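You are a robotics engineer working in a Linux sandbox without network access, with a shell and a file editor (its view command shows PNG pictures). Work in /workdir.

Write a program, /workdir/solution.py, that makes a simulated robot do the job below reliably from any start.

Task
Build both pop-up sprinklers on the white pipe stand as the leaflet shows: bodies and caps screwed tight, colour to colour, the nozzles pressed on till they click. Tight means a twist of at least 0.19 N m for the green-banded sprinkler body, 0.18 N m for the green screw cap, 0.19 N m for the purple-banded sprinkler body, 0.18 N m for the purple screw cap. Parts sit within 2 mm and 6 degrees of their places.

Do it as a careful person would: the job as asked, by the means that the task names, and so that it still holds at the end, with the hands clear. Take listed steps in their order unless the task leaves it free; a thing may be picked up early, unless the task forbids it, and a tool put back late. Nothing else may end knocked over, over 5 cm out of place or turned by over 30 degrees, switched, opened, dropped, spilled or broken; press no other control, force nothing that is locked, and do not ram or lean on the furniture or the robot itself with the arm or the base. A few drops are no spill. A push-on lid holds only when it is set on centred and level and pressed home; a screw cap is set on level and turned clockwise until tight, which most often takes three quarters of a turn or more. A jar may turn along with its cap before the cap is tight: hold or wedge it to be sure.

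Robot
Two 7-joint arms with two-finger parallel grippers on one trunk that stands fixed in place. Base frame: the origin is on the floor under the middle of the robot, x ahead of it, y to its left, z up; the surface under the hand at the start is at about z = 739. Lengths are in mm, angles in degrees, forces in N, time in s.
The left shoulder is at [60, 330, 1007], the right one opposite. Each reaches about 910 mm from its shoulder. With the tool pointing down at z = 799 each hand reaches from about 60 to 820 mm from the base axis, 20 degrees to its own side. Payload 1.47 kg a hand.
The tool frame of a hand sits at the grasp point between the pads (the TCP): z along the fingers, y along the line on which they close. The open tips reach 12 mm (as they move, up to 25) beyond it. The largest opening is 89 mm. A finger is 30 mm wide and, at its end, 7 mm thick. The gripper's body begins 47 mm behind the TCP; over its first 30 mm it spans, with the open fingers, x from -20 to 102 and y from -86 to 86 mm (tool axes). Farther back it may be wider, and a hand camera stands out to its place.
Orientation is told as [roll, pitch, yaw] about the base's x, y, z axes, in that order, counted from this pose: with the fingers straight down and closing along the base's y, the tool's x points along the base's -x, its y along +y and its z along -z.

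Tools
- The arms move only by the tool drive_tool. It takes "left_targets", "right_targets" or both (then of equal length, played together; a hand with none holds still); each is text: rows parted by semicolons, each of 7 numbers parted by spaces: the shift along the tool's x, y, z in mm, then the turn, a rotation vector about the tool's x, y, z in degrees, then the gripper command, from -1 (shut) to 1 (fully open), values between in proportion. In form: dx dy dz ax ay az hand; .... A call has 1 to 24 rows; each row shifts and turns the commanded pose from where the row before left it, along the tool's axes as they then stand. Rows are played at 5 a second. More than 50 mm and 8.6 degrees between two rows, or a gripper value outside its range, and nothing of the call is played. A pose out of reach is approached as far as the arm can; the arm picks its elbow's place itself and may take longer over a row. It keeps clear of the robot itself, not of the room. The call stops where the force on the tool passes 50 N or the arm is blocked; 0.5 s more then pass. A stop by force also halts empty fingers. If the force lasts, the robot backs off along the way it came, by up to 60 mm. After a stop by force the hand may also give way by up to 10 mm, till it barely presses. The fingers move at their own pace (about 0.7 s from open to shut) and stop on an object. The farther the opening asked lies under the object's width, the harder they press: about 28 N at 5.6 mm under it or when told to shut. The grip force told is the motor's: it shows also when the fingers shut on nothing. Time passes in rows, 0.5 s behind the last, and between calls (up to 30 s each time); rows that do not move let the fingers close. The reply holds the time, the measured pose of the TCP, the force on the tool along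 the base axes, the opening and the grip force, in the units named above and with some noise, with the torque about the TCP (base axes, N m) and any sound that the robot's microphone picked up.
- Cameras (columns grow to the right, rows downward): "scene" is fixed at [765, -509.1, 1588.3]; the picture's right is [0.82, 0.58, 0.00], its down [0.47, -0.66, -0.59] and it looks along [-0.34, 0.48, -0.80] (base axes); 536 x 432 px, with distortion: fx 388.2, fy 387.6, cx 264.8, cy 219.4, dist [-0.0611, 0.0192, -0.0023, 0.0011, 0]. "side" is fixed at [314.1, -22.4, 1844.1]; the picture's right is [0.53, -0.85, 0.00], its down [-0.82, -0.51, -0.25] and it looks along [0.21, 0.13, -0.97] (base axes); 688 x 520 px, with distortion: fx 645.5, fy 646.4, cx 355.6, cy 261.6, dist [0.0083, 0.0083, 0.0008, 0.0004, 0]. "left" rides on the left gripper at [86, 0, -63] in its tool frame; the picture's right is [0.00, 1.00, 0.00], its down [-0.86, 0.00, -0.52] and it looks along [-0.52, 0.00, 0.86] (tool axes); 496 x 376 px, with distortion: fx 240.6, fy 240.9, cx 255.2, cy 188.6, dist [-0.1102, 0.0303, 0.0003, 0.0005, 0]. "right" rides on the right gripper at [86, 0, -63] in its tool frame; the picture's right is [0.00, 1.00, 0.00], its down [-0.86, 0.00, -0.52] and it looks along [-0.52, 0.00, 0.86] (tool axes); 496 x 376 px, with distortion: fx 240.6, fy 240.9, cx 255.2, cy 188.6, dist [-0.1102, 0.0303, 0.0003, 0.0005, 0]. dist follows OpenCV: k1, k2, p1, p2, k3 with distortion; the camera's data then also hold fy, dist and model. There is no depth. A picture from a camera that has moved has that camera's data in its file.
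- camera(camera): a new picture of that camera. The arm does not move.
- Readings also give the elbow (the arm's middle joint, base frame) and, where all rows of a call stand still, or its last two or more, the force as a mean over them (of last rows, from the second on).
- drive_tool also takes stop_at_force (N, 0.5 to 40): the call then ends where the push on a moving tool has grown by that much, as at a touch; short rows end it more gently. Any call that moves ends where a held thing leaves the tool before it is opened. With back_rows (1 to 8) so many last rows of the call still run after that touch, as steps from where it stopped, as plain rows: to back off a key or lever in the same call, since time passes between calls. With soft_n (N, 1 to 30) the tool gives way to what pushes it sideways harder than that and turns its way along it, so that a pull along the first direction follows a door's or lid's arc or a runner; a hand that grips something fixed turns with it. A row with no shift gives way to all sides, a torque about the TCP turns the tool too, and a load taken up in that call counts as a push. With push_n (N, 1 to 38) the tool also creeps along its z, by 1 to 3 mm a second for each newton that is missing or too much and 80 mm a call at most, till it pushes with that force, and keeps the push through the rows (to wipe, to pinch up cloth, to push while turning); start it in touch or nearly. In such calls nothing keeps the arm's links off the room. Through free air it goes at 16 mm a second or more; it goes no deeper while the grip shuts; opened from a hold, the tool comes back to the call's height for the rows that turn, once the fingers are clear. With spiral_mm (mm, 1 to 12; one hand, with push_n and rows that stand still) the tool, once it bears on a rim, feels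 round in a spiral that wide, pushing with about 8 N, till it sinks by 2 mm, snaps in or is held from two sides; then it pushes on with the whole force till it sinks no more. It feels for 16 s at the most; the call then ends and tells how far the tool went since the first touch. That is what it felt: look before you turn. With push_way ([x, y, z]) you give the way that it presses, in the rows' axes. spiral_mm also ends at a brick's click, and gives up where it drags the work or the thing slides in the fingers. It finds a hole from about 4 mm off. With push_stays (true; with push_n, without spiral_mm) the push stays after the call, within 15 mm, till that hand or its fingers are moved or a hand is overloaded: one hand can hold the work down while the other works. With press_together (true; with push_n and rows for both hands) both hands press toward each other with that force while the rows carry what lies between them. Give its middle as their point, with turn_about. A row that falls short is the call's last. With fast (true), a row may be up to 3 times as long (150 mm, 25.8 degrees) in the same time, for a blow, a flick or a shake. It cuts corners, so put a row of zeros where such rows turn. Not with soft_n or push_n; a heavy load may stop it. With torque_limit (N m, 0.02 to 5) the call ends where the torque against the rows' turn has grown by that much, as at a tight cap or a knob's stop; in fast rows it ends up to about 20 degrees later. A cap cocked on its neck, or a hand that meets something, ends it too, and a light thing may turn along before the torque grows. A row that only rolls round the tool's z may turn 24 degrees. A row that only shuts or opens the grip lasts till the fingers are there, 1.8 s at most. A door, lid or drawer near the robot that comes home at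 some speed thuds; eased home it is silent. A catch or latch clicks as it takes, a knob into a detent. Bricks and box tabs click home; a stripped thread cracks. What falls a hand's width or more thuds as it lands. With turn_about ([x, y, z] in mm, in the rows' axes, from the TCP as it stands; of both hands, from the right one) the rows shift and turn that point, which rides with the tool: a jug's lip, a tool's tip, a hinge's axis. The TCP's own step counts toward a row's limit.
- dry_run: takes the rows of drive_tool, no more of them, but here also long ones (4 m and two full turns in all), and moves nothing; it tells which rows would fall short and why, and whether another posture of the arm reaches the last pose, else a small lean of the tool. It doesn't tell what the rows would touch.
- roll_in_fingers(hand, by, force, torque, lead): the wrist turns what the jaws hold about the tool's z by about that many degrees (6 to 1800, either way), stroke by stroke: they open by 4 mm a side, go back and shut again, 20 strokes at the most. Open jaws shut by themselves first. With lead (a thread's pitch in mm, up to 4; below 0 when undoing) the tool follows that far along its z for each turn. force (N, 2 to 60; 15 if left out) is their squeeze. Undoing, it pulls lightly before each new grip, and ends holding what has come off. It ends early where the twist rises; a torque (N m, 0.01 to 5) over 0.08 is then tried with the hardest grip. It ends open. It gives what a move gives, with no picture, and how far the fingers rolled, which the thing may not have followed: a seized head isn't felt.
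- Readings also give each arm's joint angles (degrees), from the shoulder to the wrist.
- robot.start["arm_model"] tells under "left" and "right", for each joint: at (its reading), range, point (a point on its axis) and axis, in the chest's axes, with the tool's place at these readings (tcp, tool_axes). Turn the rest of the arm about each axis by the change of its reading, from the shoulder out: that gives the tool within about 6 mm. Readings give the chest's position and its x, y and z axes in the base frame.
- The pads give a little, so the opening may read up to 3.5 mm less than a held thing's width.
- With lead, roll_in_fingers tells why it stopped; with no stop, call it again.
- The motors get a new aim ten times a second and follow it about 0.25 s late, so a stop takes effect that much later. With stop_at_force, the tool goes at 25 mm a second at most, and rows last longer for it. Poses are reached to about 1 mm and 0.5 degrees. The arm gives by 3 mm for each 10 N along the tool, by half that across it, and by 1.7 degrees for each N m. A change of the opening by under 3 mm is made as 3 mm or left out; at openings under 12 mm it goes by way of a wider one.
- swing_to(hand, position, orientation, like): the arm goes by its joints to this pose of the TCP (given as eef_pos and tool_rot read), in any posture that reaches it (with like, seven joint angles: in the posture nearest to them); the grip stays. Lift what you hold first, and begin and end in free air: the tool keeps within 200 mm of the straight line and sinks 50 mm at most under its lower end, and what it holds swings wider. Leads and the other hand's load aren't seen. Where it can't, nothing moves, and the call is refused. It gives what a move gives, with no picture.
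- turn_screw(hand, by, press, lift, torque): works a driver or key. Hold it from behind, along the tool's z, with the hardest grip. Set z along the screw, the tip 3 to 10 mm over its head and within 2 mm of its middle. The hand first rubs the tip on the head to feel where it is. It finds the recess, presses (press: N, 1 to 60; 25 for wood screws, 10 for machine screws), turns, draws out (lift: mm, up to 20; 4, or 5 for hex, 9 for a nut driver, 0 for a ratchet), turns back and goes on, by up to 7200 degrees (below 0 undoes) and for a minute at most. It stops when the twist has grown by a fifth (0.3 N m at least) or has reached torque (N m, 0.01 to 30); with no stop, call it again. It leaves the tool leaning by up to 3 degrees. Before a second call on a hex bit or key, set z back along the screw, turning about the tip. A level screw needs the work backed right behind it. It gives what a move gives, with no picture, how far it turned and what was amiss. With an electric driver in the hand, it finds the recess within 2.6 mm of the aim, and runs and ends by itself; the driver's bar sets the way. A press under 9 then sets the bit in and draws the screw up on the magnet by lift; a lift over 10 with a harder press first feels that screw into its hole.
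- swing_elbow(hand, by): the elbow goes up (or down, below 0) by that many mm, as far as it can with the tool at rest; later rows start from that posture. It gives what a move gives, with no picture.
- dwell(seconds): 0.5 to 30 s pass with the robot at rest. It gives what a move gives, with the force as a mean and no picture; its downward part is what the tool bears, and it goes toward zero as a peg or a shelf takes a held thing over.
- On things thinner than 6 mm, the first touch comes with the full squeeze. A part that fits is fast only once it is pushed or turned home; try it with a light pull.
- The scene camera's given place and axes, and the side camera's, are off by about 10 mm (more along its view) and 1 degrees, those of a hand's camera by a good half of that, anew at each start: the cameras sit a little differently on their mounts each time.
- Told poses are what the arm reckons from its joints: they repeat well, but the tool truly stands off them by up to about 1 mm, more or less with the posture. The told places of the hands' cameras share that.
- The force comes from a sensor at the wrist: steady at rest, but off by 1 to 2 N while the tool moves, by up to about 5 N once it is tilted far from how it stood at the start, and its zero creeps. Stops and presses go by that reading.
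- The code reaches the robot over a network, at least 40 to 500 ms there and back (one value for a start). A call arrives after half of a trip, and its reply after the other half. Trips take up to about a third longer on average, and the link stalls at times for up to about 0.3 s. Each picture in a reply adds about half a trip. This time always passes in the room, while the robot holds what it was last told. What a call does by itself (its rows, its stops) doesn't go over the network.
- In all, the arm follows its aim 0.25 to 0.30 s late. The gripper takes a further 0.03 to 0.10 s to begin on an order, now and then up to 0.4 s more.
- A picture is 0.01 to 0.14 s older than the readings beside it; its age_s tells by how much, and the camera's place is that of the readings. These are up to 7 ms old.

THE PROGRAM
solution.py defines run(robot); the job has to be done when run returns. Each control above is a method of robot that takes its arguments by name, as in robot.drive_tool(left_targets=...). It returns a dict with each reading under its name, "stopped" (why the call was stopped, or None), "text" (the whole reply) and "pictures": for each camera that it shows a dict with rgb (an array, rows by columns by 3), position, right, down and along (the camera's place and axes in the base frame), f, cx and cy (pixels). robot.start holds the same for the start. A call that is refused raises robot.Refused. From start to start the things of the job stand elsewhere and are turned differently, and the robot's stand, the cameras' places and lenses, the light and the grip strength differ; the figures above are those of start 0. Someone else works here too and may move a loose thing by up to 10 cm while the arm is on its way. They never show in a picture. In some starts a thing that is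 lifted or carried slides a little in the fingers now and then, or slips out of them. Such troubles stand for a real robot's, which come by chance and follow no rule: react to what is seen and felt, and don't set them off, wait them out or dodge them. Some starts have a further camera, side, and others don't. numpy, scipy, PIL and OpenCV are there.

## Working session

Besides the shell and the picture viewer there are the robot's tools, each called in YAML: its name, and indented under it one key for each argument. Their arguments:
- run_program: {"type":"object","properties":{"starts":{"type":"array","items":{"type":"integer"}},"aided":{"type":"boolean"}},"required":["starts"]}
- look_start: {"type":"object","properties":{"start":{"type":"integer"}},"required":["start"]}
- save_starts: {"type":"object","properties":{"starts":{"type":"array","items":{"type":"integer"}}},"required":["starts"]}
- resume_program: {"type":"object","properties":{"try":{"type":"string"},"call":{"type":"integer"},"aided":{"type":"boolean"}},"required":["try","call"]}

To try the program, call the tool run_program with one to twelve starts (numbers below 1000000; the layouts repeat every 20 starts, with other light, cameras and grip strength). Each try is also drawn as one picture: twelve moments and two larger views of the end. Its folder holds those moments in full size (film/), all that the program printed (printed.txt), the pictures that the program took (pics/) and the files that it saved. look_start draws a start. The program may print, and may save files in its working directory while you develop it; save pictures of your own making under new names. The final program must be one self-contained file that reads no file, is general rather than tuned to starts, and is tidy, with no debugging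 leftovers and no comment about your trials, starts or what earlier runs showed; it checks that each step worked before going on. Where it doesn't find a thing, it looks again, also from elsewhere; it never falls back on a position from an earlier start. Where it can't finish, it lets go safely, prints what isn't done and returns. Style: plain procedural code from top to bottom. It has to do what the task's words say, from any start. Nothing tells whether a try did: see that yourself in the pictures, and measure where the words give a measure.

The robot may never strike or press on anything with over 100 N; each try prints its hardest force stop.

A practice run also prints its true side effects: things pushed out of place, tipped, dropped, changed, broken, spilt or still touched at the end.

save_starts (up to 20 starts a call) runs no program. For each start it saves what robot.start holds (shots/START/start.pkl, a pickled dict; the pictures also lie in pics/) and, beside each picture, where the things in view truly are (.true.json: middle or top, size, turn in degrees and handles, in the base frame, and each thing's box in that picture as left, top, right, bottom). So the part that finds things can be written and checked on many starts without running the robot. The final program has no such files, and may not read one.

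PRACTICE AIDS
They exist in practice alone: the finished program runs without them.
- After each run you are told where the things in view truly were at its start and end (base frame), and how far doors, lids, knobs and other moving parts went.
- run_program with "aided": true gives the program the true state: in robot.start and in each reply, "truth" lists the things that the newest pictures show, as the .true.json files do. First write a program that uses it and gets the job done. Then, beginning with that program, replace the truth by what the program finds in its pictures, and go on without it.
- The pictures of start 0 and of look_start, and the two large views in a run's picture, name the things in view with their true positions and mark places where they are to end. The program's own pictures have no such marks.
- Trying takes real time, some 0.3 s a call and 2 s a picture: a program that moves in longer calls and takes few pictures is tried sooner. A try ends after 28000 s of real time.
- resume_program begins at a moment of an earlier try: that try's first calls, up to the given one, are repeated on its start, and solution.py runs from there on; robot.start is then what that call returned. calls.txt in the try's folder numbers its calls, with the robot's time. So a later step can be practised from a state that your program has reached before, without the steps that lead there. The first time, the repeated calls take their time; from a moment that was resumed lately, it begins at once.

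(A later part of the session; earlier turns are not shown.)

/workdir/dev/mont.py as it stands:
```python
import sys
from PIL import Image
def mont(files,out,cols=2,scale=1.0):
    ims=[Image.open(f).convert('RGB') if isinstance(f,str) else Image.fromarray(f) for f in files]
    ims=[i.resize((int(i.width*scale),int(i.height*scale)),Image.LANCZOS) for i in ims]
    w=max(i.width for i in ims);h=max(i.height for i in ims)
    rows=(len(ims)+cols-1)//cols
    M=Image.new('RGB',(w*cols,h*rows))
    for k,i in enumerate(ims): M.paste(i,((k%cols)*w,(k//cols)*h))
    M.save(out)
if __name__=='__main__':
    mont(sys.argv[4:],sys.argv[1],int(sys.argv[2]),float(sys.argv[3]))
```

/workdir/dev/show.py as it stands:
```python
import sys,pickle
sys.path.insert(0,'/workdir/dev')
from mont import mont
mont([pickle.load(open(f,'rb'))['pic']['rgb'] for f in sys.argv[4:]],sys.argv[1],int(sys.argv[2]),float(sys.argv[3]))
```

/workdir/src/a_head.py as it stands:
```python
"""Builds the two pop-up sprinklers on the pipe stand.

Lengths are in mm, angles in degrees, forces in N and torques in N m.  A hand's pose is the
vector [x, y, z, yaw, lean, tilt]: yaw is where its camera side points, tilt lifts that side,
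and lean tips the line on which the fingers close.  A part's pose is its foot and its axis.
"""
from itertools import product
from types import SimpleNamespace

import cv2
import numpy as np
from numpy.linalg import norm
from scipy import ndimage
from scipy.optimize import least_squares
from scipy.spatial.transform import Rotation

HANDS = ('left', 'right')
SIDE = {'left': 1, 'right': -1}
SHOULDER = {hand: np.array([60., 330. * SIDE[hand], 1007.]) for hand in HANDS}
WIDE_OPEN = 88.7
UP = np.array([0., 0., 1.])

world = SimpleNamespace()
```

run_program:
  starts: [20,21,22,23,24,25,26,27]
  aided: true

```text
start 20: the program ran to its end; ended at 67 s after 40 calls; force stops 0; side effects: none; picture: runs/014_start20/film.png
truly, at the start (base frame, mm): white pipe stand middle [520.0, 86.0, 761.0], turned -78.0 degrees; short riser stem middle [349.0, 259.0, 784.0], turned 155.0 degrees; short riser spring middle [328.0, 456.0, 764.0], turned -28.0 degrees; wiper seal middle [710.0, 201.0, 741.0], turned 146.0 degrees; nozzle filter middle [518.0, 261.0, 745.0], turned -48.0 degrees; tall riser stem middle [687.0, -39.0, 801.0], turned 101.0 degrees; tall riser spring middle [423.0, -285.0, 793.0], turned -108.0 degrees; wiper seal middle [770.0, -220.0, 741.0], turned 34.0 degrees; nozzle filter middle [553.0, -313.0, 745.0], turned 98.0 degrees; green-banded sprinkler body middle [583.0, 440.0, 753.0], turned 14.0 degrees; green screw cap middle [363.0, 69.0, 743.0], turned 111.0 degrees; yellow spray nozzle middle [720.0, 87.0, 743.0], turned 92.0 degrees; purple-banded sprinkler body middle [590.0, -125.0, 753.0], turned -11.0 degrees; purple screw cap middle [595.0, -237.0, 743.0], turned 77.0 degrees; red spray nozzle middle [375.0,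 -52.0, 743.0], turned 107.0 degrees; wooden parts holder middle [433.0, -256.0, 753.0], turned -108.0 degrees
truly, at the end (base frame, mm): white pipe stand middle [520.0, 86.0, 761.0], turned -78.0 degrees; short riser stem middle [349.0, 259.0, 784.0], turned 155.0 degrees; short riser spring middle [328.0, 456.0, 764.0], turned -28.0 degrees; wiper seal middle [710.0, 201.0, 741.0], turned 146.0 degrees; nozzle filter middle [518.0, 261.0, 745.0], turned -48.0 degrees; tall riser stem middle [687.0, -39.0, 801.0], turned 101.0 degrees; tall riser spring middle [423.0, -285.0, 793.0], turned -108.0 degrees; wiper seal middle [770.0, -220.0, 741.0], turned 34.0 degrees; nozzle filter middle [553.0, -313.0, 745.0], turned 98.0 degrees; green-banded sprinkler body middle [583.0, 440.0, 753.0], turned 14.0 degrees; green screw cap middle [363.0, 69.0, 743.0], turned 111.0 degrees; yellow spray nozzle middle [720.0, 87.0, 743.0], turned 92.0 degrees; purple-banded sprinkler body middle [590.0, -125.0, 753.0], turned -11.0 degrees; purple screw cap middle [595.0, -237.0, 743.0], turned 77.0 degrees; red spray nozzle middle [375.0, -52.0, 743.0], turned 107.0 degrees; wooden parts holder middle [379.0, 420.0, 753.0], turned -84.0 degrees
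[4] left True
[7] right True
[9] left 0 True [-30.7 -56.3  -1.4 152.2  17.3  58.5 -37.4]
[14] left 1 True [ 27.2   1.1 -41.  109.7  12.   40.1 -20.8]
[16] left 2 True [ 16.1   4.    4.  105.8 -15.9  41.9  29.5]
[18] left 3 True [ 41.9 -47.3   1.6 147.2 -23.2  58.5  51.7]
[24] left close [ 508.  145.  860. -142.    0.    0.] True [  53.7   12.8  -32.2  122.5    8.8   47.1 -126.6]
[28] left close [508. 145. 860. -22.   0.   0.] True [ 69.   16.  -48.5 122.1  16.2  48.4 -11.5]
[31] left close [508. 145. 860.  98.   0.   0.] True [ 86.8  27.3 -69.  121.   32.3  53.2  96.8]
[37] right 0 True [-30.5 -56.8  -1.5 152.5  17.2  58.3 -37.7]
[42] right 1 True [ 25.3   0.7 -39.1 110.3  11.7  39.3 -20.5]
[45] right 2 True [ 16.2   4.    3.7 105.7 -15.4  42.1  28.9]
[48] right 3 True [ 41.9 -46.9   1.6 146.8 -23.   58.9  51.5]
[53] right close [532.  27. 860. -83.   0.   0.] True [ 45.8  30.3 -10.6  94.2   6.4  56.6 116.1]
[56] right close [532.  27. 860.  37.   0.   0.] True [28.5 29.4 10.4 95.6 -6.5 55.   4. ]
[60] right close [532.  27. 860. 157.   0.   0.] True [  11.4   33.6   31.9   94.3  -20.2   58.1 -107.6]

start 21: the program ran to its end; ended at 79 s after 41 calls; force stops 0; side effects: none; picture: runs/014_start21/film.png
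truly, at the start (base frame, mm): white pipe stand middle [498.0, 100.0, 776.0], turned 137.0 degrees; short riser stem middle [345.0, 283.0, 799.0], turned -177.0 degrees; short riser spring middle [529.0, 416.0, 779.0], turned -40.0 degrees; wiper seal middle [399.0, 605.0, 757.0], turned 24.0 degrees; nozzle filter middle [664.0, 270.0, 761.0], turned -68.0 degrees; tall riser stem middle [745.0, 74.0, 817.0], turned -89.0 degrees; tall riser spring middle [573.0, -296.0, 809.0], turned -105.0 degrees; wiper seal middle [747.0, -272.0, 757.0], turned 51.0 degrees; nozzle filter middle [462.0, -91.0, 761.0], turned 63.0 degrees; green-banded sprinkler body middle [561.0, 335.0, 768.0], turned -130.0 degrees; green screw cap middle [539.0, 518.0, 759.0], turned 12.0 degrees; yellow spray nozzle middle [714.0, 432.0, 758.0], turned -71.0 degrees; purple-banded sprinkler body middle [700.0, 300.0, 768.0], turned 95.0 degrees; purple screw cap middle [465.0, -175.0, 759.0], turned 44.0 degrees; red spray nozzle middle [739.0, -83.0, 758.0], turned -68.0 degrees; wooden parts holder middle [389.0, 448.0, 769.0], turned -84.0 degrees
truly, at the end (base frame, mm): white pipe stand middle [498.0, 100.0, 776.0], turned 137.0 degrees; short riser stem middle [345.0, 283.0, 799.0], turned -177.0 degrees; short riser spring middle [529.0, 416.0, 779.0], turned -40.0 degrees; wiper seal middle [399.0, 605.0, 757.0], turned 24.0 degrees; nozzle filter middle [664.0, 270.0, 761.0], turned -68.0 degrees; tall riser stem middle [745.0, 74.0, 817.0], turned -89.0 degrees; tall riser spring middle [573.0, -296.0, 809.0], turned -105.0 degrees; wiper seal middle [747.0, -272.0, 757.0], turned 51.0 degrees; nozzle filter middle [462.0, -91.0, 761.0], turned 63.0 degrees; green-banded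 sprinkler body middle [561.0, 335.0, 768.0], turned -130.0 degrees; green screw cap middle [539.0, 518.0, 759.0], turned 12.0 degrees; yellow spray nozzle middle [714.0, 432.0, 758.0], turned -71.0 degrees; purple-banded sprinkler body middle [700.0, 300.0, 768.0], turned 95.0 degrees; purple screw cap middle [465.0, -175.0, 759.0], turned 44.0 degrees; red spray nozzle middle [739.0, -83.0, 758.0], turned -68.0 degrees; wooden parts holder middle [389.0, 448.0, 769.0], turned -84.0 degrees
[4] left True
[8] right True
[10] left 0 True [-30.8 -56.6  -1.4 152.3  17.4  58.4 -37.8]
[17] left 1 True [ 25.    0.6 -38.8 110.4  11.5  39.3 -20.7]
[19] left 2 True [ 13.3   3.7   6.8 106.3 -16.4  41.5  29.5]
[22] left 3 True [ 41.8 -47.    1.6 147.  -23.   58.6  51.3]
[30] left close [ 454.  141.  860. -146.    0.    0.] True [  60.4    3.2  -34.9  133.2    2.7   44.1 -122.1]
[34] left close [454. 141. 860. -26.   0.   0.] True [ 60.    3.1 -34.5 132.8   2.2  44.7  -1.1]
[38] left close [454. 141. 860.  94.   0.   0.] True [ 60.1   3.3 -34.7 132.9   2.9  44.4 117.5]
[44] right 0 True [-30.8 -56.6  -1.2 152.4  17.3  58.3 -37.2]
[51] right 1 True [ 24.    0.8 -37.7 110.1  11.8  39.9 -20.6]
[54] right 2 True [ 13.4   3.9   6.7 106.  -16.2  41.6  29.4]
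[57] right 3 True [ 41.7 -47.5   1.7 147.4 -23.3  58.3  51.8]
[62] right close [454. 141. 860. -70.   0.   0.] True [ 54.7  34.2  -6.   87.8   4.   58.7 117.7]
[67] right close [454. 141. 860.  50.   0.   0.] True [ 38.   34.8  15.7  87.9 -10.5  58.7   6.4]
[71] right close [454. 141. 860. 170.   0.   0.] True [  21.6   39.5   37.5   87.4  -25.7   61.9 -105.6]

start 22: the program ran to its end; ended at 73 s after 47 calls; force stops 0; side effects: none; picture: runs/014_start22/film.png
truly, at the start (base frame, mm): white pipe stand middle [619.0, 214.0, 761.0], turned 9.0 degrees; short riser stem middle [450.0, 449.0, 784.0], turned -71.0 degrees; short riser spring middle [432.0, 255.0, 764.0], turned -39.0 degrees; wiper seal middle [569.0, 384.0, 741.0], turned -126.0 degrees; nozzle filter middle [362.0, 504.0, 745.0], turned -55.0 degrees; tall riser stem middle [684.0, -46.0, 801.0], turned 18.0 degrees; tall riser spring middle [452.0, -212.0, 793.0], turned -78.0 degrees; wiper seal middle [654.0, -140.0, 741.0], turned -44.0 degrees; nozzle filter middle [546.0, -167.0, 745.0], turned -100.0 degrees; green-banded sprinkler body middle [693.0, 498.0, 753.0], turned -35.0 degrees; green screw cap middle [503.0, 589.0, 743.0], turned 151.0 degrees; yellow spray nozzle middle [351.0, 304.0, 743.0], turned -109.0 degrees; purple-banded sprinkler body middle [500.0, -31.0, 753.0], turned 67.0 degrees; purple screw cap middle [430.0, 166.0, 743.0], turned 55.0 degrees; red spray nozzle middle [600.0, -171.0, 743.0], turned 132.0 degrees; wooden parts holder middle [446.0, -183.0, 753.0], turned -78.0 degrees
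truly, at the end (base frame, mm): white pipe stand middle [619.0, 214.0, 761.0], turned 9.0 degrees; short riser stem middle [450.0, 449.0, 784.0], turned -71.0 degrees; short riser spring middle [432.0, 255.0, 764.0], turned -39.0 degrees; wiper seal middle [569.0, 384.0, 741.0], turned -126.0 degrees; nozzle filter middle [362.0, 504.0, 745.0], turned -55.0 degrees; tall riser stem middle [684.0, -46.0, 801.0], turned 18.0 degrees; tall riser spring middle [452.0, -212.0, 793.0], turned -78.0 degrees; wiper seal middle [654.0, -140.0, 741.0], turned -44.0 degrees; nozzle filter middle [546.0, -167.0, 745.0], turned -100.0 degrees; green-banded sprinkler body middle [693.0, 498.0, 753.0], turned -35.0 degrees; green screw cap middle [503.0, 589.0, 743.0], turned 151.0 degrees; yellow spray nozzle middle [351.0, 304.0, 743.0], turned -109.0 degrees; purple-banded sprinkler body middle [500.0, -31.0, 753.0], turned 67.0 degrees; purple screw cap middle [430.0, 166.0, 743.0], turned 55.0 degrees; red spray nozzle middle [600.0, -171.0, 743.0], turned 132.0 degrees; wooden parts holder middle [395.0, 543.0, 753.0], turned -82.0 degrees
[4] left True
[8] right True
[9] left 0 True [-30.8 -56.6  -1.2 152.3  17.3  58.2 -37.8]
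[14] left 1 True [ 23.9   0.8 -37.7 110.2  12.   39.6 -20.8]
[16] left 2 True [ 13.9   4.2   6.3 105.5 -15.8  42.1  29.2]
[18] left 3 True [ 41.8 -47.    1.7 147.  -23.   58.7  51.4]
[24] left close [ 560.  205.  860. -134.    0.    0.] True [  43.7   18.4  -31.5  115.3   12.2   49.6 -128.4]
[27] left close [560. 205. 860. -14.   0.   0.] True [ 60.7  24.2 -50.8 114.5  24.   52.  -17. ]
[31] left close [560. 205. 860. 106.   0.   0.] True [ 75.9  39.7 -71.6 112.4  43.5  61.3  90.6]
[36] right 0 True [-30.7 -56.6  -1.2 152.3  17.   58.3 -37.2]
[41] right 1 True [ 25.8   0.9 -39.5 110.   12.1  39.8 -20.8]
[44] right 2 True [ 17.9   3.9   2.1 105.9 -15.8  41.9  29.2]
[47] right 3 True [ 41.7 -47.    1.6 147.  -22.9  58.6  51.3]
[53] FELL SHORT right [560. 205. 860. -73.   0.   0.] [551. 194. 860. -73.   0.   0.] [ 48.6  71.   -8.5  23.1   7.8  86.  118.5] None
[53] right close [560. 205. 860. -73.   0.   0.] False [ 48.6  71.   -8.5  23.1   7.8  86.  118.5]
[59] FELL SHORT right [560. 205. 860.  47.   0.   0.] [549. 194. 860.  47.   0.   0.] [ 43.4  68.2  13.5  28.7 -12.5  83.6   3.2] None
[59] right close [560. 205. 860.  47.   0.   0.] False [ 43.4  68.2  13.5  28.7 -12.5  83.6   3.2]
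[64] FELL SHORT right [560. 205. 860. 167.   0.   0.] [549. 194. 860. 167.   0.   0.] [  41.3   71.7   28.1   23.8  -26.5   87.1 -114.8] None
[64] right close [560. 205. 860. 167.   0.   0.] False [  41.3   71.7   28.1   23.8  -26.5   87.1 -114.8]

start 23: the program ran to its end; ended at 73 s after 40 calls; force stops 0; side effects: none; picture: runs/014_start23/film.png
truly, at the start (base frame, mm): white pipe stand middle [592.0, -8.0, 758.0], turned -103.0 degrees; short riser stem middle [901.0, 318.0, 781.0], turned -22.0 degrees; short riser spring middle [481.0, 152.0, 761.0], turned -163.0 degrees; wiper seal middle [545.0, 217.0, 738.0], turned 101.0 degrees; nozzle filter middle [544.0, 488.0, 742.0], turned -157.0 degrees; tall riser stem middle [735.0, -67.0, 798.0], turned 118.0 degrees; tall riser spring middle [457.0, -414.0, 790.0], turned -122.0 degrees; wiper seal middle [430.0, -59.0, 738.0], turned 32.0 degrees; nozzle filter middle [507.0, -215.0, 742.0], turned 124.0 degrees; green-banded sprinkler body middle [420.0, 170.0, 750.0], turned -95.0 degrees; green screw cap middle [804.0, 431.0, 740.0], turned -30.0 degrees; yellow spray nozzle middle [691.0, 164.0, 740.0], turned 52.0 degrees; purple-banded sprinkler body middle [634.0, -320.0, 750.0], turned -142.0 degrees; purple screw cap middle [437.0, 36.0, 740.0], turned -86.0 degrees; red spray nozzle middle [416.0, -231.0, 740.0], turned -123.0 degrees; wooden parts holder middle [473.0, -388.0, 750.0], turned -122.0 degrees
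truly, at the end (base frame, mm): white pipe stand middle [592.0, -8.0, 758.0], turned -103.0 degrees; short riser stem middle [901.0, 318.0, 781.0], turned -22.0 degrees; short riser spring middle [481.0, 152.0, 761.0], turned -163.0 degrees; wiper seal middle [545.0, 217.0, 738.0], turned 101.0 degrees; nozzle filter middle [544.0, 488.0, 742.0], turned -157.0 degrees; tall riser stem middle [735.0, -67.0, 798.0], turned 118.0 degrees; tall riser spring middle [457.0, -414.0, 790.0], turned -122.0 degrees; wiper seal middle [430.0, -59.0, 738.0], turned 32.0 degrees; nozzle filter middle [507.0, -215.0, 742.0], turned 124.0 degrees; green-banded sprinkler body middle [420.0, 170.0, 750.0], turned -95.0 degrees; green screw cap middle [804.0, 431.0, 740.0], turned -30.0 degrees; yellow spray nozzle middle [691.0, 164.0, 740.0], turned 52.0 degrees; purple-banded sprinkler body middle [634.0, -320.0, 750.0], turned -142.0 degrees; purple screw cap middle [437.0, 36.0, 740.0], turned -86.0 degrees; red spray nozzle middle [416.0, -231.0, 740.0], turned -123.0 degrees; wooden parts holder middle [473.0, -388.0, 750.0], turned -122.0 degrees
[4] left True
[8] right True
[9] left 0 True [-30.6 -56.5  -1.4 152.2  17.1  58.4 -37.2]
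[15] left 1 True [ 25.    0.8 -38.7 110.2  11.5  39.6 -20.4]
[18] left 2 True [ 17.9   4.    2.  105.9 -15.5  41.8  29.1]
[20] left 3 True [ 41.6 -47.2   1.7 147.  -22.8  58.7  51.6]
[27] left close [ 605.   50.  860. -147.    0.    0.] True [  37.1   34.3  -12.8   88.2    8.5   58.6 -125. ]
[31] left close [605.  50. 860. -27.   0.   0.] True [ 54.5  38.9 -36.3  87.8  25.1  61.5 -14.7]
[34] left close [605.  50. 860.  93.   0.   0.] True [ 66.5  48.1 -55.6  86.2  41.5  67.8  96.7]
[41] right 0 True [-30.8 -56.6  -1.3 152.3  17.2  58.4 -37.5]
[48] right 1 True [ 23.7   0.6 -37.4 110.4  11.9  39.5 -20.8]
[50] right 2 True [ 16.1   3.7   3.9 106.2 -16.   41.6  29.3]
[53] right 3 True [ 41.8 -47.2   1.5 147.1 -22.9  58.6  51.1]
[59] right close [579. -66. 860. -93.   0.   0.] True [ 39.2  28.1 -14.7  98.3   8.4  54.7 114.5]
[64] right close [579. -66. 860.  27.   0.   0.] True [22.1 27.5  6.  98.1 -3.6 54.5  2.6]
[68] right close [579. -66. 860. 147.   0.   0.] True [   4.3   30.4   27.    97.5  -16.    55.9 -110.1]

start 24: the program ran to its end; ended at 86 s after 42 calls; force stops 0; side effects: none; picture: runs/014_start24/film.png
truly, at the start (base frame, mm): white pipe stand middle [568.0, 119.0, 766.0], turned -102.0 degrees; short riser stem middle [635.0, 335.0, 789.0], turned -1.0 degrees; short riser spring middle [443.0, 406.0, 770.0], turned 34.0 degrees; wiper seal middle [765.0, 201.0, 747.0], turned 121.0 degrees; nozzle filter middle [434.0, 187.0, 751.0], turned 21.0 degrees; tall riser stem middle [530.0, -118.0, 807.0], turned -118.0 degrees; tall riser spring middle [350.0, -233.0, 799.0], turned -76.0 degrees; wiper seal middle [551.0, -196.0, 747.0], turned -46.0 degrees; nozzle filter middle [638.0, -211.0, 751.0], turned -34.0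 degrees; green-banded sprinkler body middle [734.0, 99.0, 759.0], turned -147.0 degrees; green screw cap middle [748.0, 312.0, 749.0], turned 175.0 degrees; yellow spray nozzle middle [447.0, 251.0, 748.0], turned 128.0 degrees; purple-banded sprinkler body middle [367.0, -45.0, 759.0], turned -54.0 degrees; purple screw cap middle [566.0, -314.0, 749.0], turned 161.0 degrees; red spray nozzle middle [583.0, -69.0, 748.0], turned -157.0 degrees; wooden parts holder middle [343.0, -204.0, 759.0], turned -76.0 degrees
truly, at the end (base frame, mm): white pipe stand middle [568.0, 119.0, 766.0], turned -102.0 degrees; short riser stem middle [635.0, 335.0, 789.0], turned -1.0 degrees; short riser spring middle [443.0, 406.0, 770.0], turned 34.0 degrees; wiper seal middle [765.0, 201.0, 747.0], turned 121.0 degrees; nozzle filter middle [434.0, 187.0, 751.0], turned 21.0 degrees; tall riser stem middle [530.0, -118.0, 807.0], turned -118.0 degrees; tall riser spring middle [350.0, -233.0, 799.0], turned -76.0 degrees; wiper seal middle [551.0, -196.0, 747.0], turned -46.0 degrees; nozzle filter middle [638.0, -211.0, 751.0], turned -34.0 degrees; green-banded sprinkler body middle [734.0, 99.0, 759.0], turned -147.0 degrees; green screw cap middle [748.0, 312.0, 749.0], turned 175.0 degrees; yellow spray nozzle middle [447.0, 251.0, 748.0], turned 128.0 degrees; purple-banded sprinkler body middle [367.0, -45.0, 759.0], turned -54.0 degrees; purple screw cap middle [566.0, -314.0, 749.0], turned 161.0 degrees; red spray nozzle middle [583.0, -69.0, 748.0], turned -157.0 degrees; wooden parts holder middle [511.0, 499.0, 759.0], turned -102.0 degrees
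[4] left True
[8] right True
[10] left 0 True [-30.8 -56.5  -1.3 152.3  17.4  58.4 -37.6]
[17] left 1 True [ 25.4   0.8 -39.1 110.3  11.7  39.4 -20.6]
[20] left 2 True [ 14.4   4.1   5.9 105.6 -16.2  42.3  29.5]
[23] left 3 True [ 41.9 -47.5   1.6 147.3 -23.1  58.5  51.3]
[30] left close [ 580.  178.  860. -136.    0.    0.] True [  39.5   22.7  -25.7  108.5   12.1   51.8 -128.4]
[34] left close [580. 178. 860. -16.   0.   0.] True [ 58.1  28.5 -47.3 107.8  25.6  54.6 -16.9]
[39] left close [580. 178. 860. 104.   0.   0.] True [ 71.7  41.5 -67.  106.   43.1  62.8  91.8]
[46] right 0 True [-30.6 -56.6  -1.3 152.4  17.2  58.3 -37.5]
[54] right 1 True [ 24.8   0.7 -38.5 110.4  11.7  39.4 -20.5]
[58] right 2 True [ 17.2   4.    2.6 105.9 -15.2  41.8  28.6]
[60] right 3 True [ 41.9 -47.3   1.4 147.2 -23.1  58.5  51.2]
[67] right close [556.  60. 860. -82.   0.   0.] True [ 46.5  37.7 -11.2  82.5   7.6  60.8 115.7]
[72] right close [556.  60. 860.  38.   0.   0.] True [30.1 37.5 10.9 82.6 -7.4 60.3  4.2]
[77] right close [556.  60. 860. 158.   0.   0.] True [  15.3   41.9   32.2   81.5  -23.6   63.7 -106.6]

start 25: the program ran to its end; ended at 65 s after 41 calls; force stops 0; side effects: none; picture: runs/014_start25/film.png
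truly, at the start (base frame, mm): white pipe stand middle [598.0, -31.0, 762.0], turned 88.0 degrees; short riser stem middle [738.0, 0.0, 785.0], turned 92.0 degrees; short riser spring middle [747.0, 172.0, 765.0], turned 40.0 degrees; wiper seal middle [421.0, 65.0, 742.0], turned -128.0 degrees; nozzle filter middle [535.0, 152.0, 741.0], turned 53.0 degrees; tall riser stem middle [545.0, -252.0, 802.0], turned 12.0 degrees; tall riser spring middle [481.0, -454.0, 795.0], turned -93.0 degrees; wiper seal middle [697.0, -353.0, 742.0], turned 60.0 degrees; nozzle filter middle [488.0, -347.0, 746.0], turned 107.0 degrees; green-banded sprinkler body middle [616.0, 290.0, 754.0], turned -115.0 degrees; green screw cap middle [679.0, 197.0, 744.0], turned 175.0 degrees; yellow spray nozzle middle [662.0, 140.0, 744.0], turned 149.0 degrees; purple-banded sprinkler body middle [753.0, -187.0, 754.0], turned 69.0 degrees; purple screw cap middle [431.0, -105.0, 744.0], turned -55.0 degrees; red spray nozzle middle [631.0, -265.0, 744.0], turned 130.0 degrees; wooden parts holder middle [482.0, -424.0, 754.0], turned -93.0 degrees
truly, at the end (base frame, mm): white pipe stand middle [598.0, -31.0, 762.0], turned 88.0 degrees; short riser stem middle [738.0, 0.0, 785.0], turned 92.0 degrees; short riser spring middle [747.0, 172.0, 765.0], turned 40.0 degrees; wiper seal middle [421.0, 65.0, 742.0], turned -128.0 degrees; nozzle filter middle [535.0, 152.0, 741.0], turned 53.0 degrees; tall riser stem middle [545.0, -252.0, 802.0], turned 12.0 degrees; tall riser spring middle [481.0, -454.0, 795.0], turned -93.0 degrees; wiper seal middle [697.0, -353.0, 742.0], turned 60.0 degrees; nozzle filter middle [488.0, -347.0, 746.0], turned 107.0 degrees; green-banded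 sprinkler body middle [616.0, 290.0, 754.0], turned -115.0 degrees; green screw cap middle [679.0, 197.0, 744.0], turned 175.0 degrees; yellow spray nozzle middle [662.0, 140.0, 744.0], turned 149.0 degrees; purple-banded sprinkler body middle [753.0, -187.0, 754.0], turned 69.0 degrees; purple screw cap middle [431.0, -105.0, 744.0], turned -55.0 degrees; red spray nozzle middle [631.0, -265.0, 744.0], turned 130.0 degrees; wooden parts holder middle [482.0, -424.0, 754.0], turned -93.0 degrees
[4] left True
[7] right True
[9] left 0 True [-30.9 -56.6  -1.2 152.3  17.2  58.4 -37.7]
[14] left 1 True [ 27.4   0.8 -41.1 110.2  11.6  39.6 -20.7]
[16] left 2 True [ 15.3   4.    4.8 105.8 -16.2  42.   29.5]
[18] left 3 True [ 42.  -47.1   1.7 147.  -23.2  58.8  51.8]
[24] left close [ 600.   29.  860. -149.    0.    0.] True [  38.2   35.1  -11.8   86.8    8.    58.9 -124.9]
[27] left close [600.  29. 860. -29.   0.   0.] True [ 55.8  39.7 -35.5  86.3  24.5  61.8 -14. ]
[31] left close [600.  29. 860.  91.   0.   0.] True [ 66.8  48.9 -54.8  83.8  41.5  69.2  96.7]
[38] right 0 True [-30.5 -56.6  -1.6 152.4  17.   58.3 -37.5]
[43] right 1 True [ 28.2   0.8 -41.9 110.2  11.6  39.6 -20.8]
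[45] right 2 True [ 15.9   4.    4.2 105.8 -15.9  42.1  29.4]
[47] right 3 True [ 42.  -47.1   1.7 147.1 -23.2  58.7  51.5]
[52] right close [596. -91. 860. -96.   0.   0.] True [ 38.2  29.6 -16.9  96.4  10.   55.7 114. ]
[55] right close [596. -91. 860.  24.   0.   0.] True [20.5 28.1  4.2 97.1 -2.5 54.7  1. ]
[59] right close [596. -91. 860. 144.   0.   0.] True [   3.1   31.    25.3   95.9  -15.1   56.6 -110.4]

start 26: the program ran to its end; ended at 79 s after 41 calls; force stops 0; side effects: none; picture: runs/014_start26/film.png
truly, at the start (base frame, mm): white pipe stand middle [475.0, 192.0, 757.0], turned -178.0 degrees; short riser stem middle [263.0, 313.0, 780.0], turned -148.0 degrees; short riser spring middle [292.0, 135.0, 760.0], turned 39.0 degrees; wiper seal middle [365.0, 486.0, 737.0], turned -60.0 degrees; nozzle filter middle [381.0, 450.0, 741.0], turned -62.0 degrees; tall riser stem middle [432.0, -265.0, 797.0], turned -76.0 degrees; tall riser spring middle [549.0, -314.0, 790.0], turned -117.0 degrees; wiper seal middle [384.0, -393.0, 737.0], turned 74.0 degrees; nozzle filter middle [348.0, -288.0, 741.0], turned -107.0 degrees; green-banded sprinkler body middle [438.0, 471.0, 749.0], turned -25.0 degrees; green screw cap middle [444.0, 368.0, 739.0], turned 103.0 degrees; yellow spray nozzle middle [241.0, 433.0, 739.0], turned 69.0 degrees; purple-banded sprinkler body middle [477.0, -189.0, 749.0], turned 176.0 degrees; purple screw cap middle [441.0, -60.0, 739.0], turned -42.0 degrees; red spray nozzle middle [355.0, -23.0, 739.0], turned -132.0 degrees; wooden parts holder middle [304.0, 418.0, 749.0], turned -80.0 degrees
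truly, at the end (base frame, mm): white pipe stand middle [475.0, 192.0, 757.0], turned -178.0 degrees; short riser stem middle [263.0, 313.0, 780.0], turned -148.0 degrees; short riser spring middle [292.0, 135.0, 760.0], turned 39.0 degrees; wiper seal middle [365.0, 486.0, 737.0], turned -60.0 degrees; nozzle filter middle [381.0, 450.0, 741.0], turned -62.0 degrees; tall riser stem middle [432.0, -265.0, 797.0], turned -76.0 degrees; tall riser spring middle [549.0, -314.0, 790.0], turned -117.0 degrees; wiper seal middle [384.0, -393.0, 737.0], turned 74.0 degrees; nozzle filter middle [348.0, -288.0, 741.0], turned -107.0 degrees; green-banded sprinkler body middle [438.0, 471.0, 749.0], turned -25.0 degrees; green screw cap middle [444.0, 368.0, 739.0], turned 103.0 degrees; yellow spray nozzle middle [241.0, 433.0, 739.0], turned 69.0 degrees; purple-banded sprinkler body middle [477.0, -189.0, 749.0], turned 176.0 degrees; purple screw cap middle [441.0, -60.0, 739.0], turned -42.0 degrees; red spray nozzle middle [355.0, -23.0, 739.0], turned -132.0 degrees; wooden parts holder middle [304.0, 418.0, 749.0], turned -80.0 degrees
[4] left True
[8] right True
[10] left 0 True [-30.8 -56.6  -1.4 152.3  17.4  58.4 -37.6]
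[17] left 1 True [ 23.7   0.9 -37.4 110.   11.9  39.8 -20.8]
[19] left 2 True [ 23.1   4.1  -3.3 105.7 -14.9  41.9  28.6]
[22] left 3 True [ 42.  -47.5   1.5 147.4 -23.1  58.4  51.5]
[29] left close [ 415.  190.  860. -142.    0.    0.] True [  70.6  -10.9  -49.2  144.1  -11.8   44.  -110.7]
[33] left close [415. 190. 860. -22.   0.   0.] True [ 56.2  -8.7 -34.6 144.2  -7.2  43.1   6. ]
[38] left close [415. 190. 860.  98.   0.   0.] True [ 46.6  -8.  -25.2 144.   -5.   43.3 123.6]
[44] right 0 True [-30.7 -56.5  -1.4 152.3  17.3  58.4 -37.7]
[51] right 1 True [ 25.6   0.7 -39.2 110.2  11.9  39.6 -21. ]
[53] right 2 True [ 17.2   4.    2.9 105.7 -16.   42.   29.3]
[56] right 3 True [ 41.9 -47.3   1.6 147.2 -23.2  58.5  51.4]
[62] right close [415. 190. 860. -64.   0.   0.] True [ 58.5  37.2  -4.1  82.5   2.8  60.5 118.5]
[66] right close [415. 190. 860.  56.   0.   0.] True [ 42.4  37.9  17.9  83.3 -12.6  60.6   6.9]
[71] right close [415. 190. 860. 176.   0.   0.] True [  28.    43.5   39.    81.9  -28.6   64.6 -104. ]

start 27: the program ran to its end; ended at 84 s after 40 calls; force stops 0; side effects: none; picture: runs/014_start27/film.png
truly, at the start (base frame, mm): white pipe stand middle [560.0, 5.0, 757.0], turned -92.0 degrees; short riser stem middle [569.0, 240.0, 780.0], turned -13.0 degrees; short riser spring middle [616.0, 391.0, 761.0], turned 72.0 degrees; wiper seal middle [462.0, 191.0, 738.0], turned -12.0 degrees; nozzle filter middle [484.0, 476.0, 742.0], turned 168.0 degrees; tall riser stem middle [435.0, -389.0, 798.0], turned 38.0 degrees; tall riser spring middle [276.0, -345.0, 790.0], turned -93.0 degrees; wiper seal middle [363.0, -290.0, 738.0], turned -123.0 degrees; nozzle filter middle [368.0, -393.0, 742.0], turned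 -80.0 degrees; green-banded sprinkler body middle [479.0, 368.0, 749.0], turned 107.0 degrees; green screw cap middle [400.0, 79.0, 740.0], turned 75.0 degrees; yellow spray nozzle middle [464.0, 279.0, 739.0], turned -158.0 degrees; purple-banded sprinkler body middle [318.0, -215.0, 749.0], turned 170.0 degrees; purple screw cap middle [530.0, -290.0, 740.0], turned 6.0 degrees; red spray nozzle middle [355.0, -58.0, 739.0], turned 7.0 degrees; wooden parts holder middle [278.0, -315.0, 750.0], turned -93.0 degrees
truly, at the end (base frame, mm): white pipe stand middle [560.0, 5.0, 757.0], turned -92.0 degrees; short riser stem middle [569.0, 240.0, 780.0], turned -13.0 degrees; short riser spring middle [616.0, 391.0, 761.0], turned 72.0 degrees; wiper seal middle [462.0, 191.0, 738.0], turned -12.0 degrees; nozzle filter middle [484.0, 476.0, 742.0], turned 168.0 degrees; tall riser stem middle [435.0, -389.0, 798.0], turned 38.0 degrees; tall riser spring middle [276.0, -345.0, 790.0], turned -93.0 degrees; wiper seal middle [363.0, -290.0, 738.0], turned -123.0 degrees; nozzle filter middle [368.0, -393.0, 742.0], turned -80.0 degrees; green-banded sprinkler body middle [479.0, 368.0, 749.0], turned 107.0 degrees; green screw cap middle [400.0, 79.0, 740.0], turned 75.0 degrees; yellow spray nozzle middle [464.0, 279.0, 739.0], turned -158.0 degrees; purple-banded sprinkler body middle [318.0, -215.0, 749.0], turned 170.0 degrees; purple screw cap middle [530.0, -290.0, 740.0], turned 6.0 degrees; red spray nozzle middle [355.0, -58.0, 739.0], turned 7.0 degrees; wooden parts holder middle [380.0, 386.0, 750.0], turned -94.0 degrees
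[4] left True
[8] right True
[9] left 0 True [-30.7 -56.5  -1.4 152.3  17.2  58.4 -37.4]
[17] left 1 True [ 23.9   0.5 -37.7 110.6  11.9  39.3 -20.9]
[20] left 2 True [ 22.    3.9  -2.4 105.9 -14.6  41.7  28.3]
[24] left 3 True [ 41.8 -47.2   1.5 147.2 -23.1  58.5  51.5]
[32] left close [ 562.   65.  860. -148.    0.    0.] True [  43.1   26.1  -17.7  101.7    9.5   53.8 -126.2]
[36] left close [562.  65. 860. -28.   0.   0.] True [ 60.6  30.6 -38.3 101.4  22.1  55.6 -14.1]
[40] left close [562.  65. 860.  92.   0.   0.] True [ 75.9  41.3 -60.   99.8  39.8  62.9  94.7]
[48] right 0 True [-31.  -56.5  -1.3 152.3  17.5  58.4 -37.6]
[55] right 1 True [ 24.7   0.6 -38.4 110.4  11.7  39.4 -20.7]
[59] right 2 True [ 2.000e+01  3.700e+00 -1.000e-01  1.062e+02 -1.540e+01  4.140e+01
  2.880e+01]
[61] right 3 True [ 41.9 -47.4   1.4 147.3 -23.2  58.4  51.3]
[68] right close [558. -55. 860. -91.   0.   0.] True [ 41.   25.7 -14.  101.4   7.4  53.8 115.3]
[73] right close [558. -55. 860.  29.   0.   0.] True [ 23.8  25.2   6.  101.8  -3.5  53.    2.2]
[78] right close [558. -55. 860. 149.   0.   0.] True [   6.2   27.8   26.4  101.   -14.6   54.7 -110.1]
```

```bash
cd /workdir; sed -i "s|^def log(\*a): .*|def log(*a): print(f\"[{world.readings['time_s']:.0f}]\",*a,file=open('log.txt','a'))|" dev/d1.py; cat src/a_head.py src/c_motion.py dev/d1.py > solution.py; python3 dev/show.py v/a.png 4 1 runs/014_start2{1,3}/sv_left{0,1,2,3}.pkl runs/014_start2{5,6}/sv_right{0,1,2,3}.pkl
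```

```text
(no output)
```

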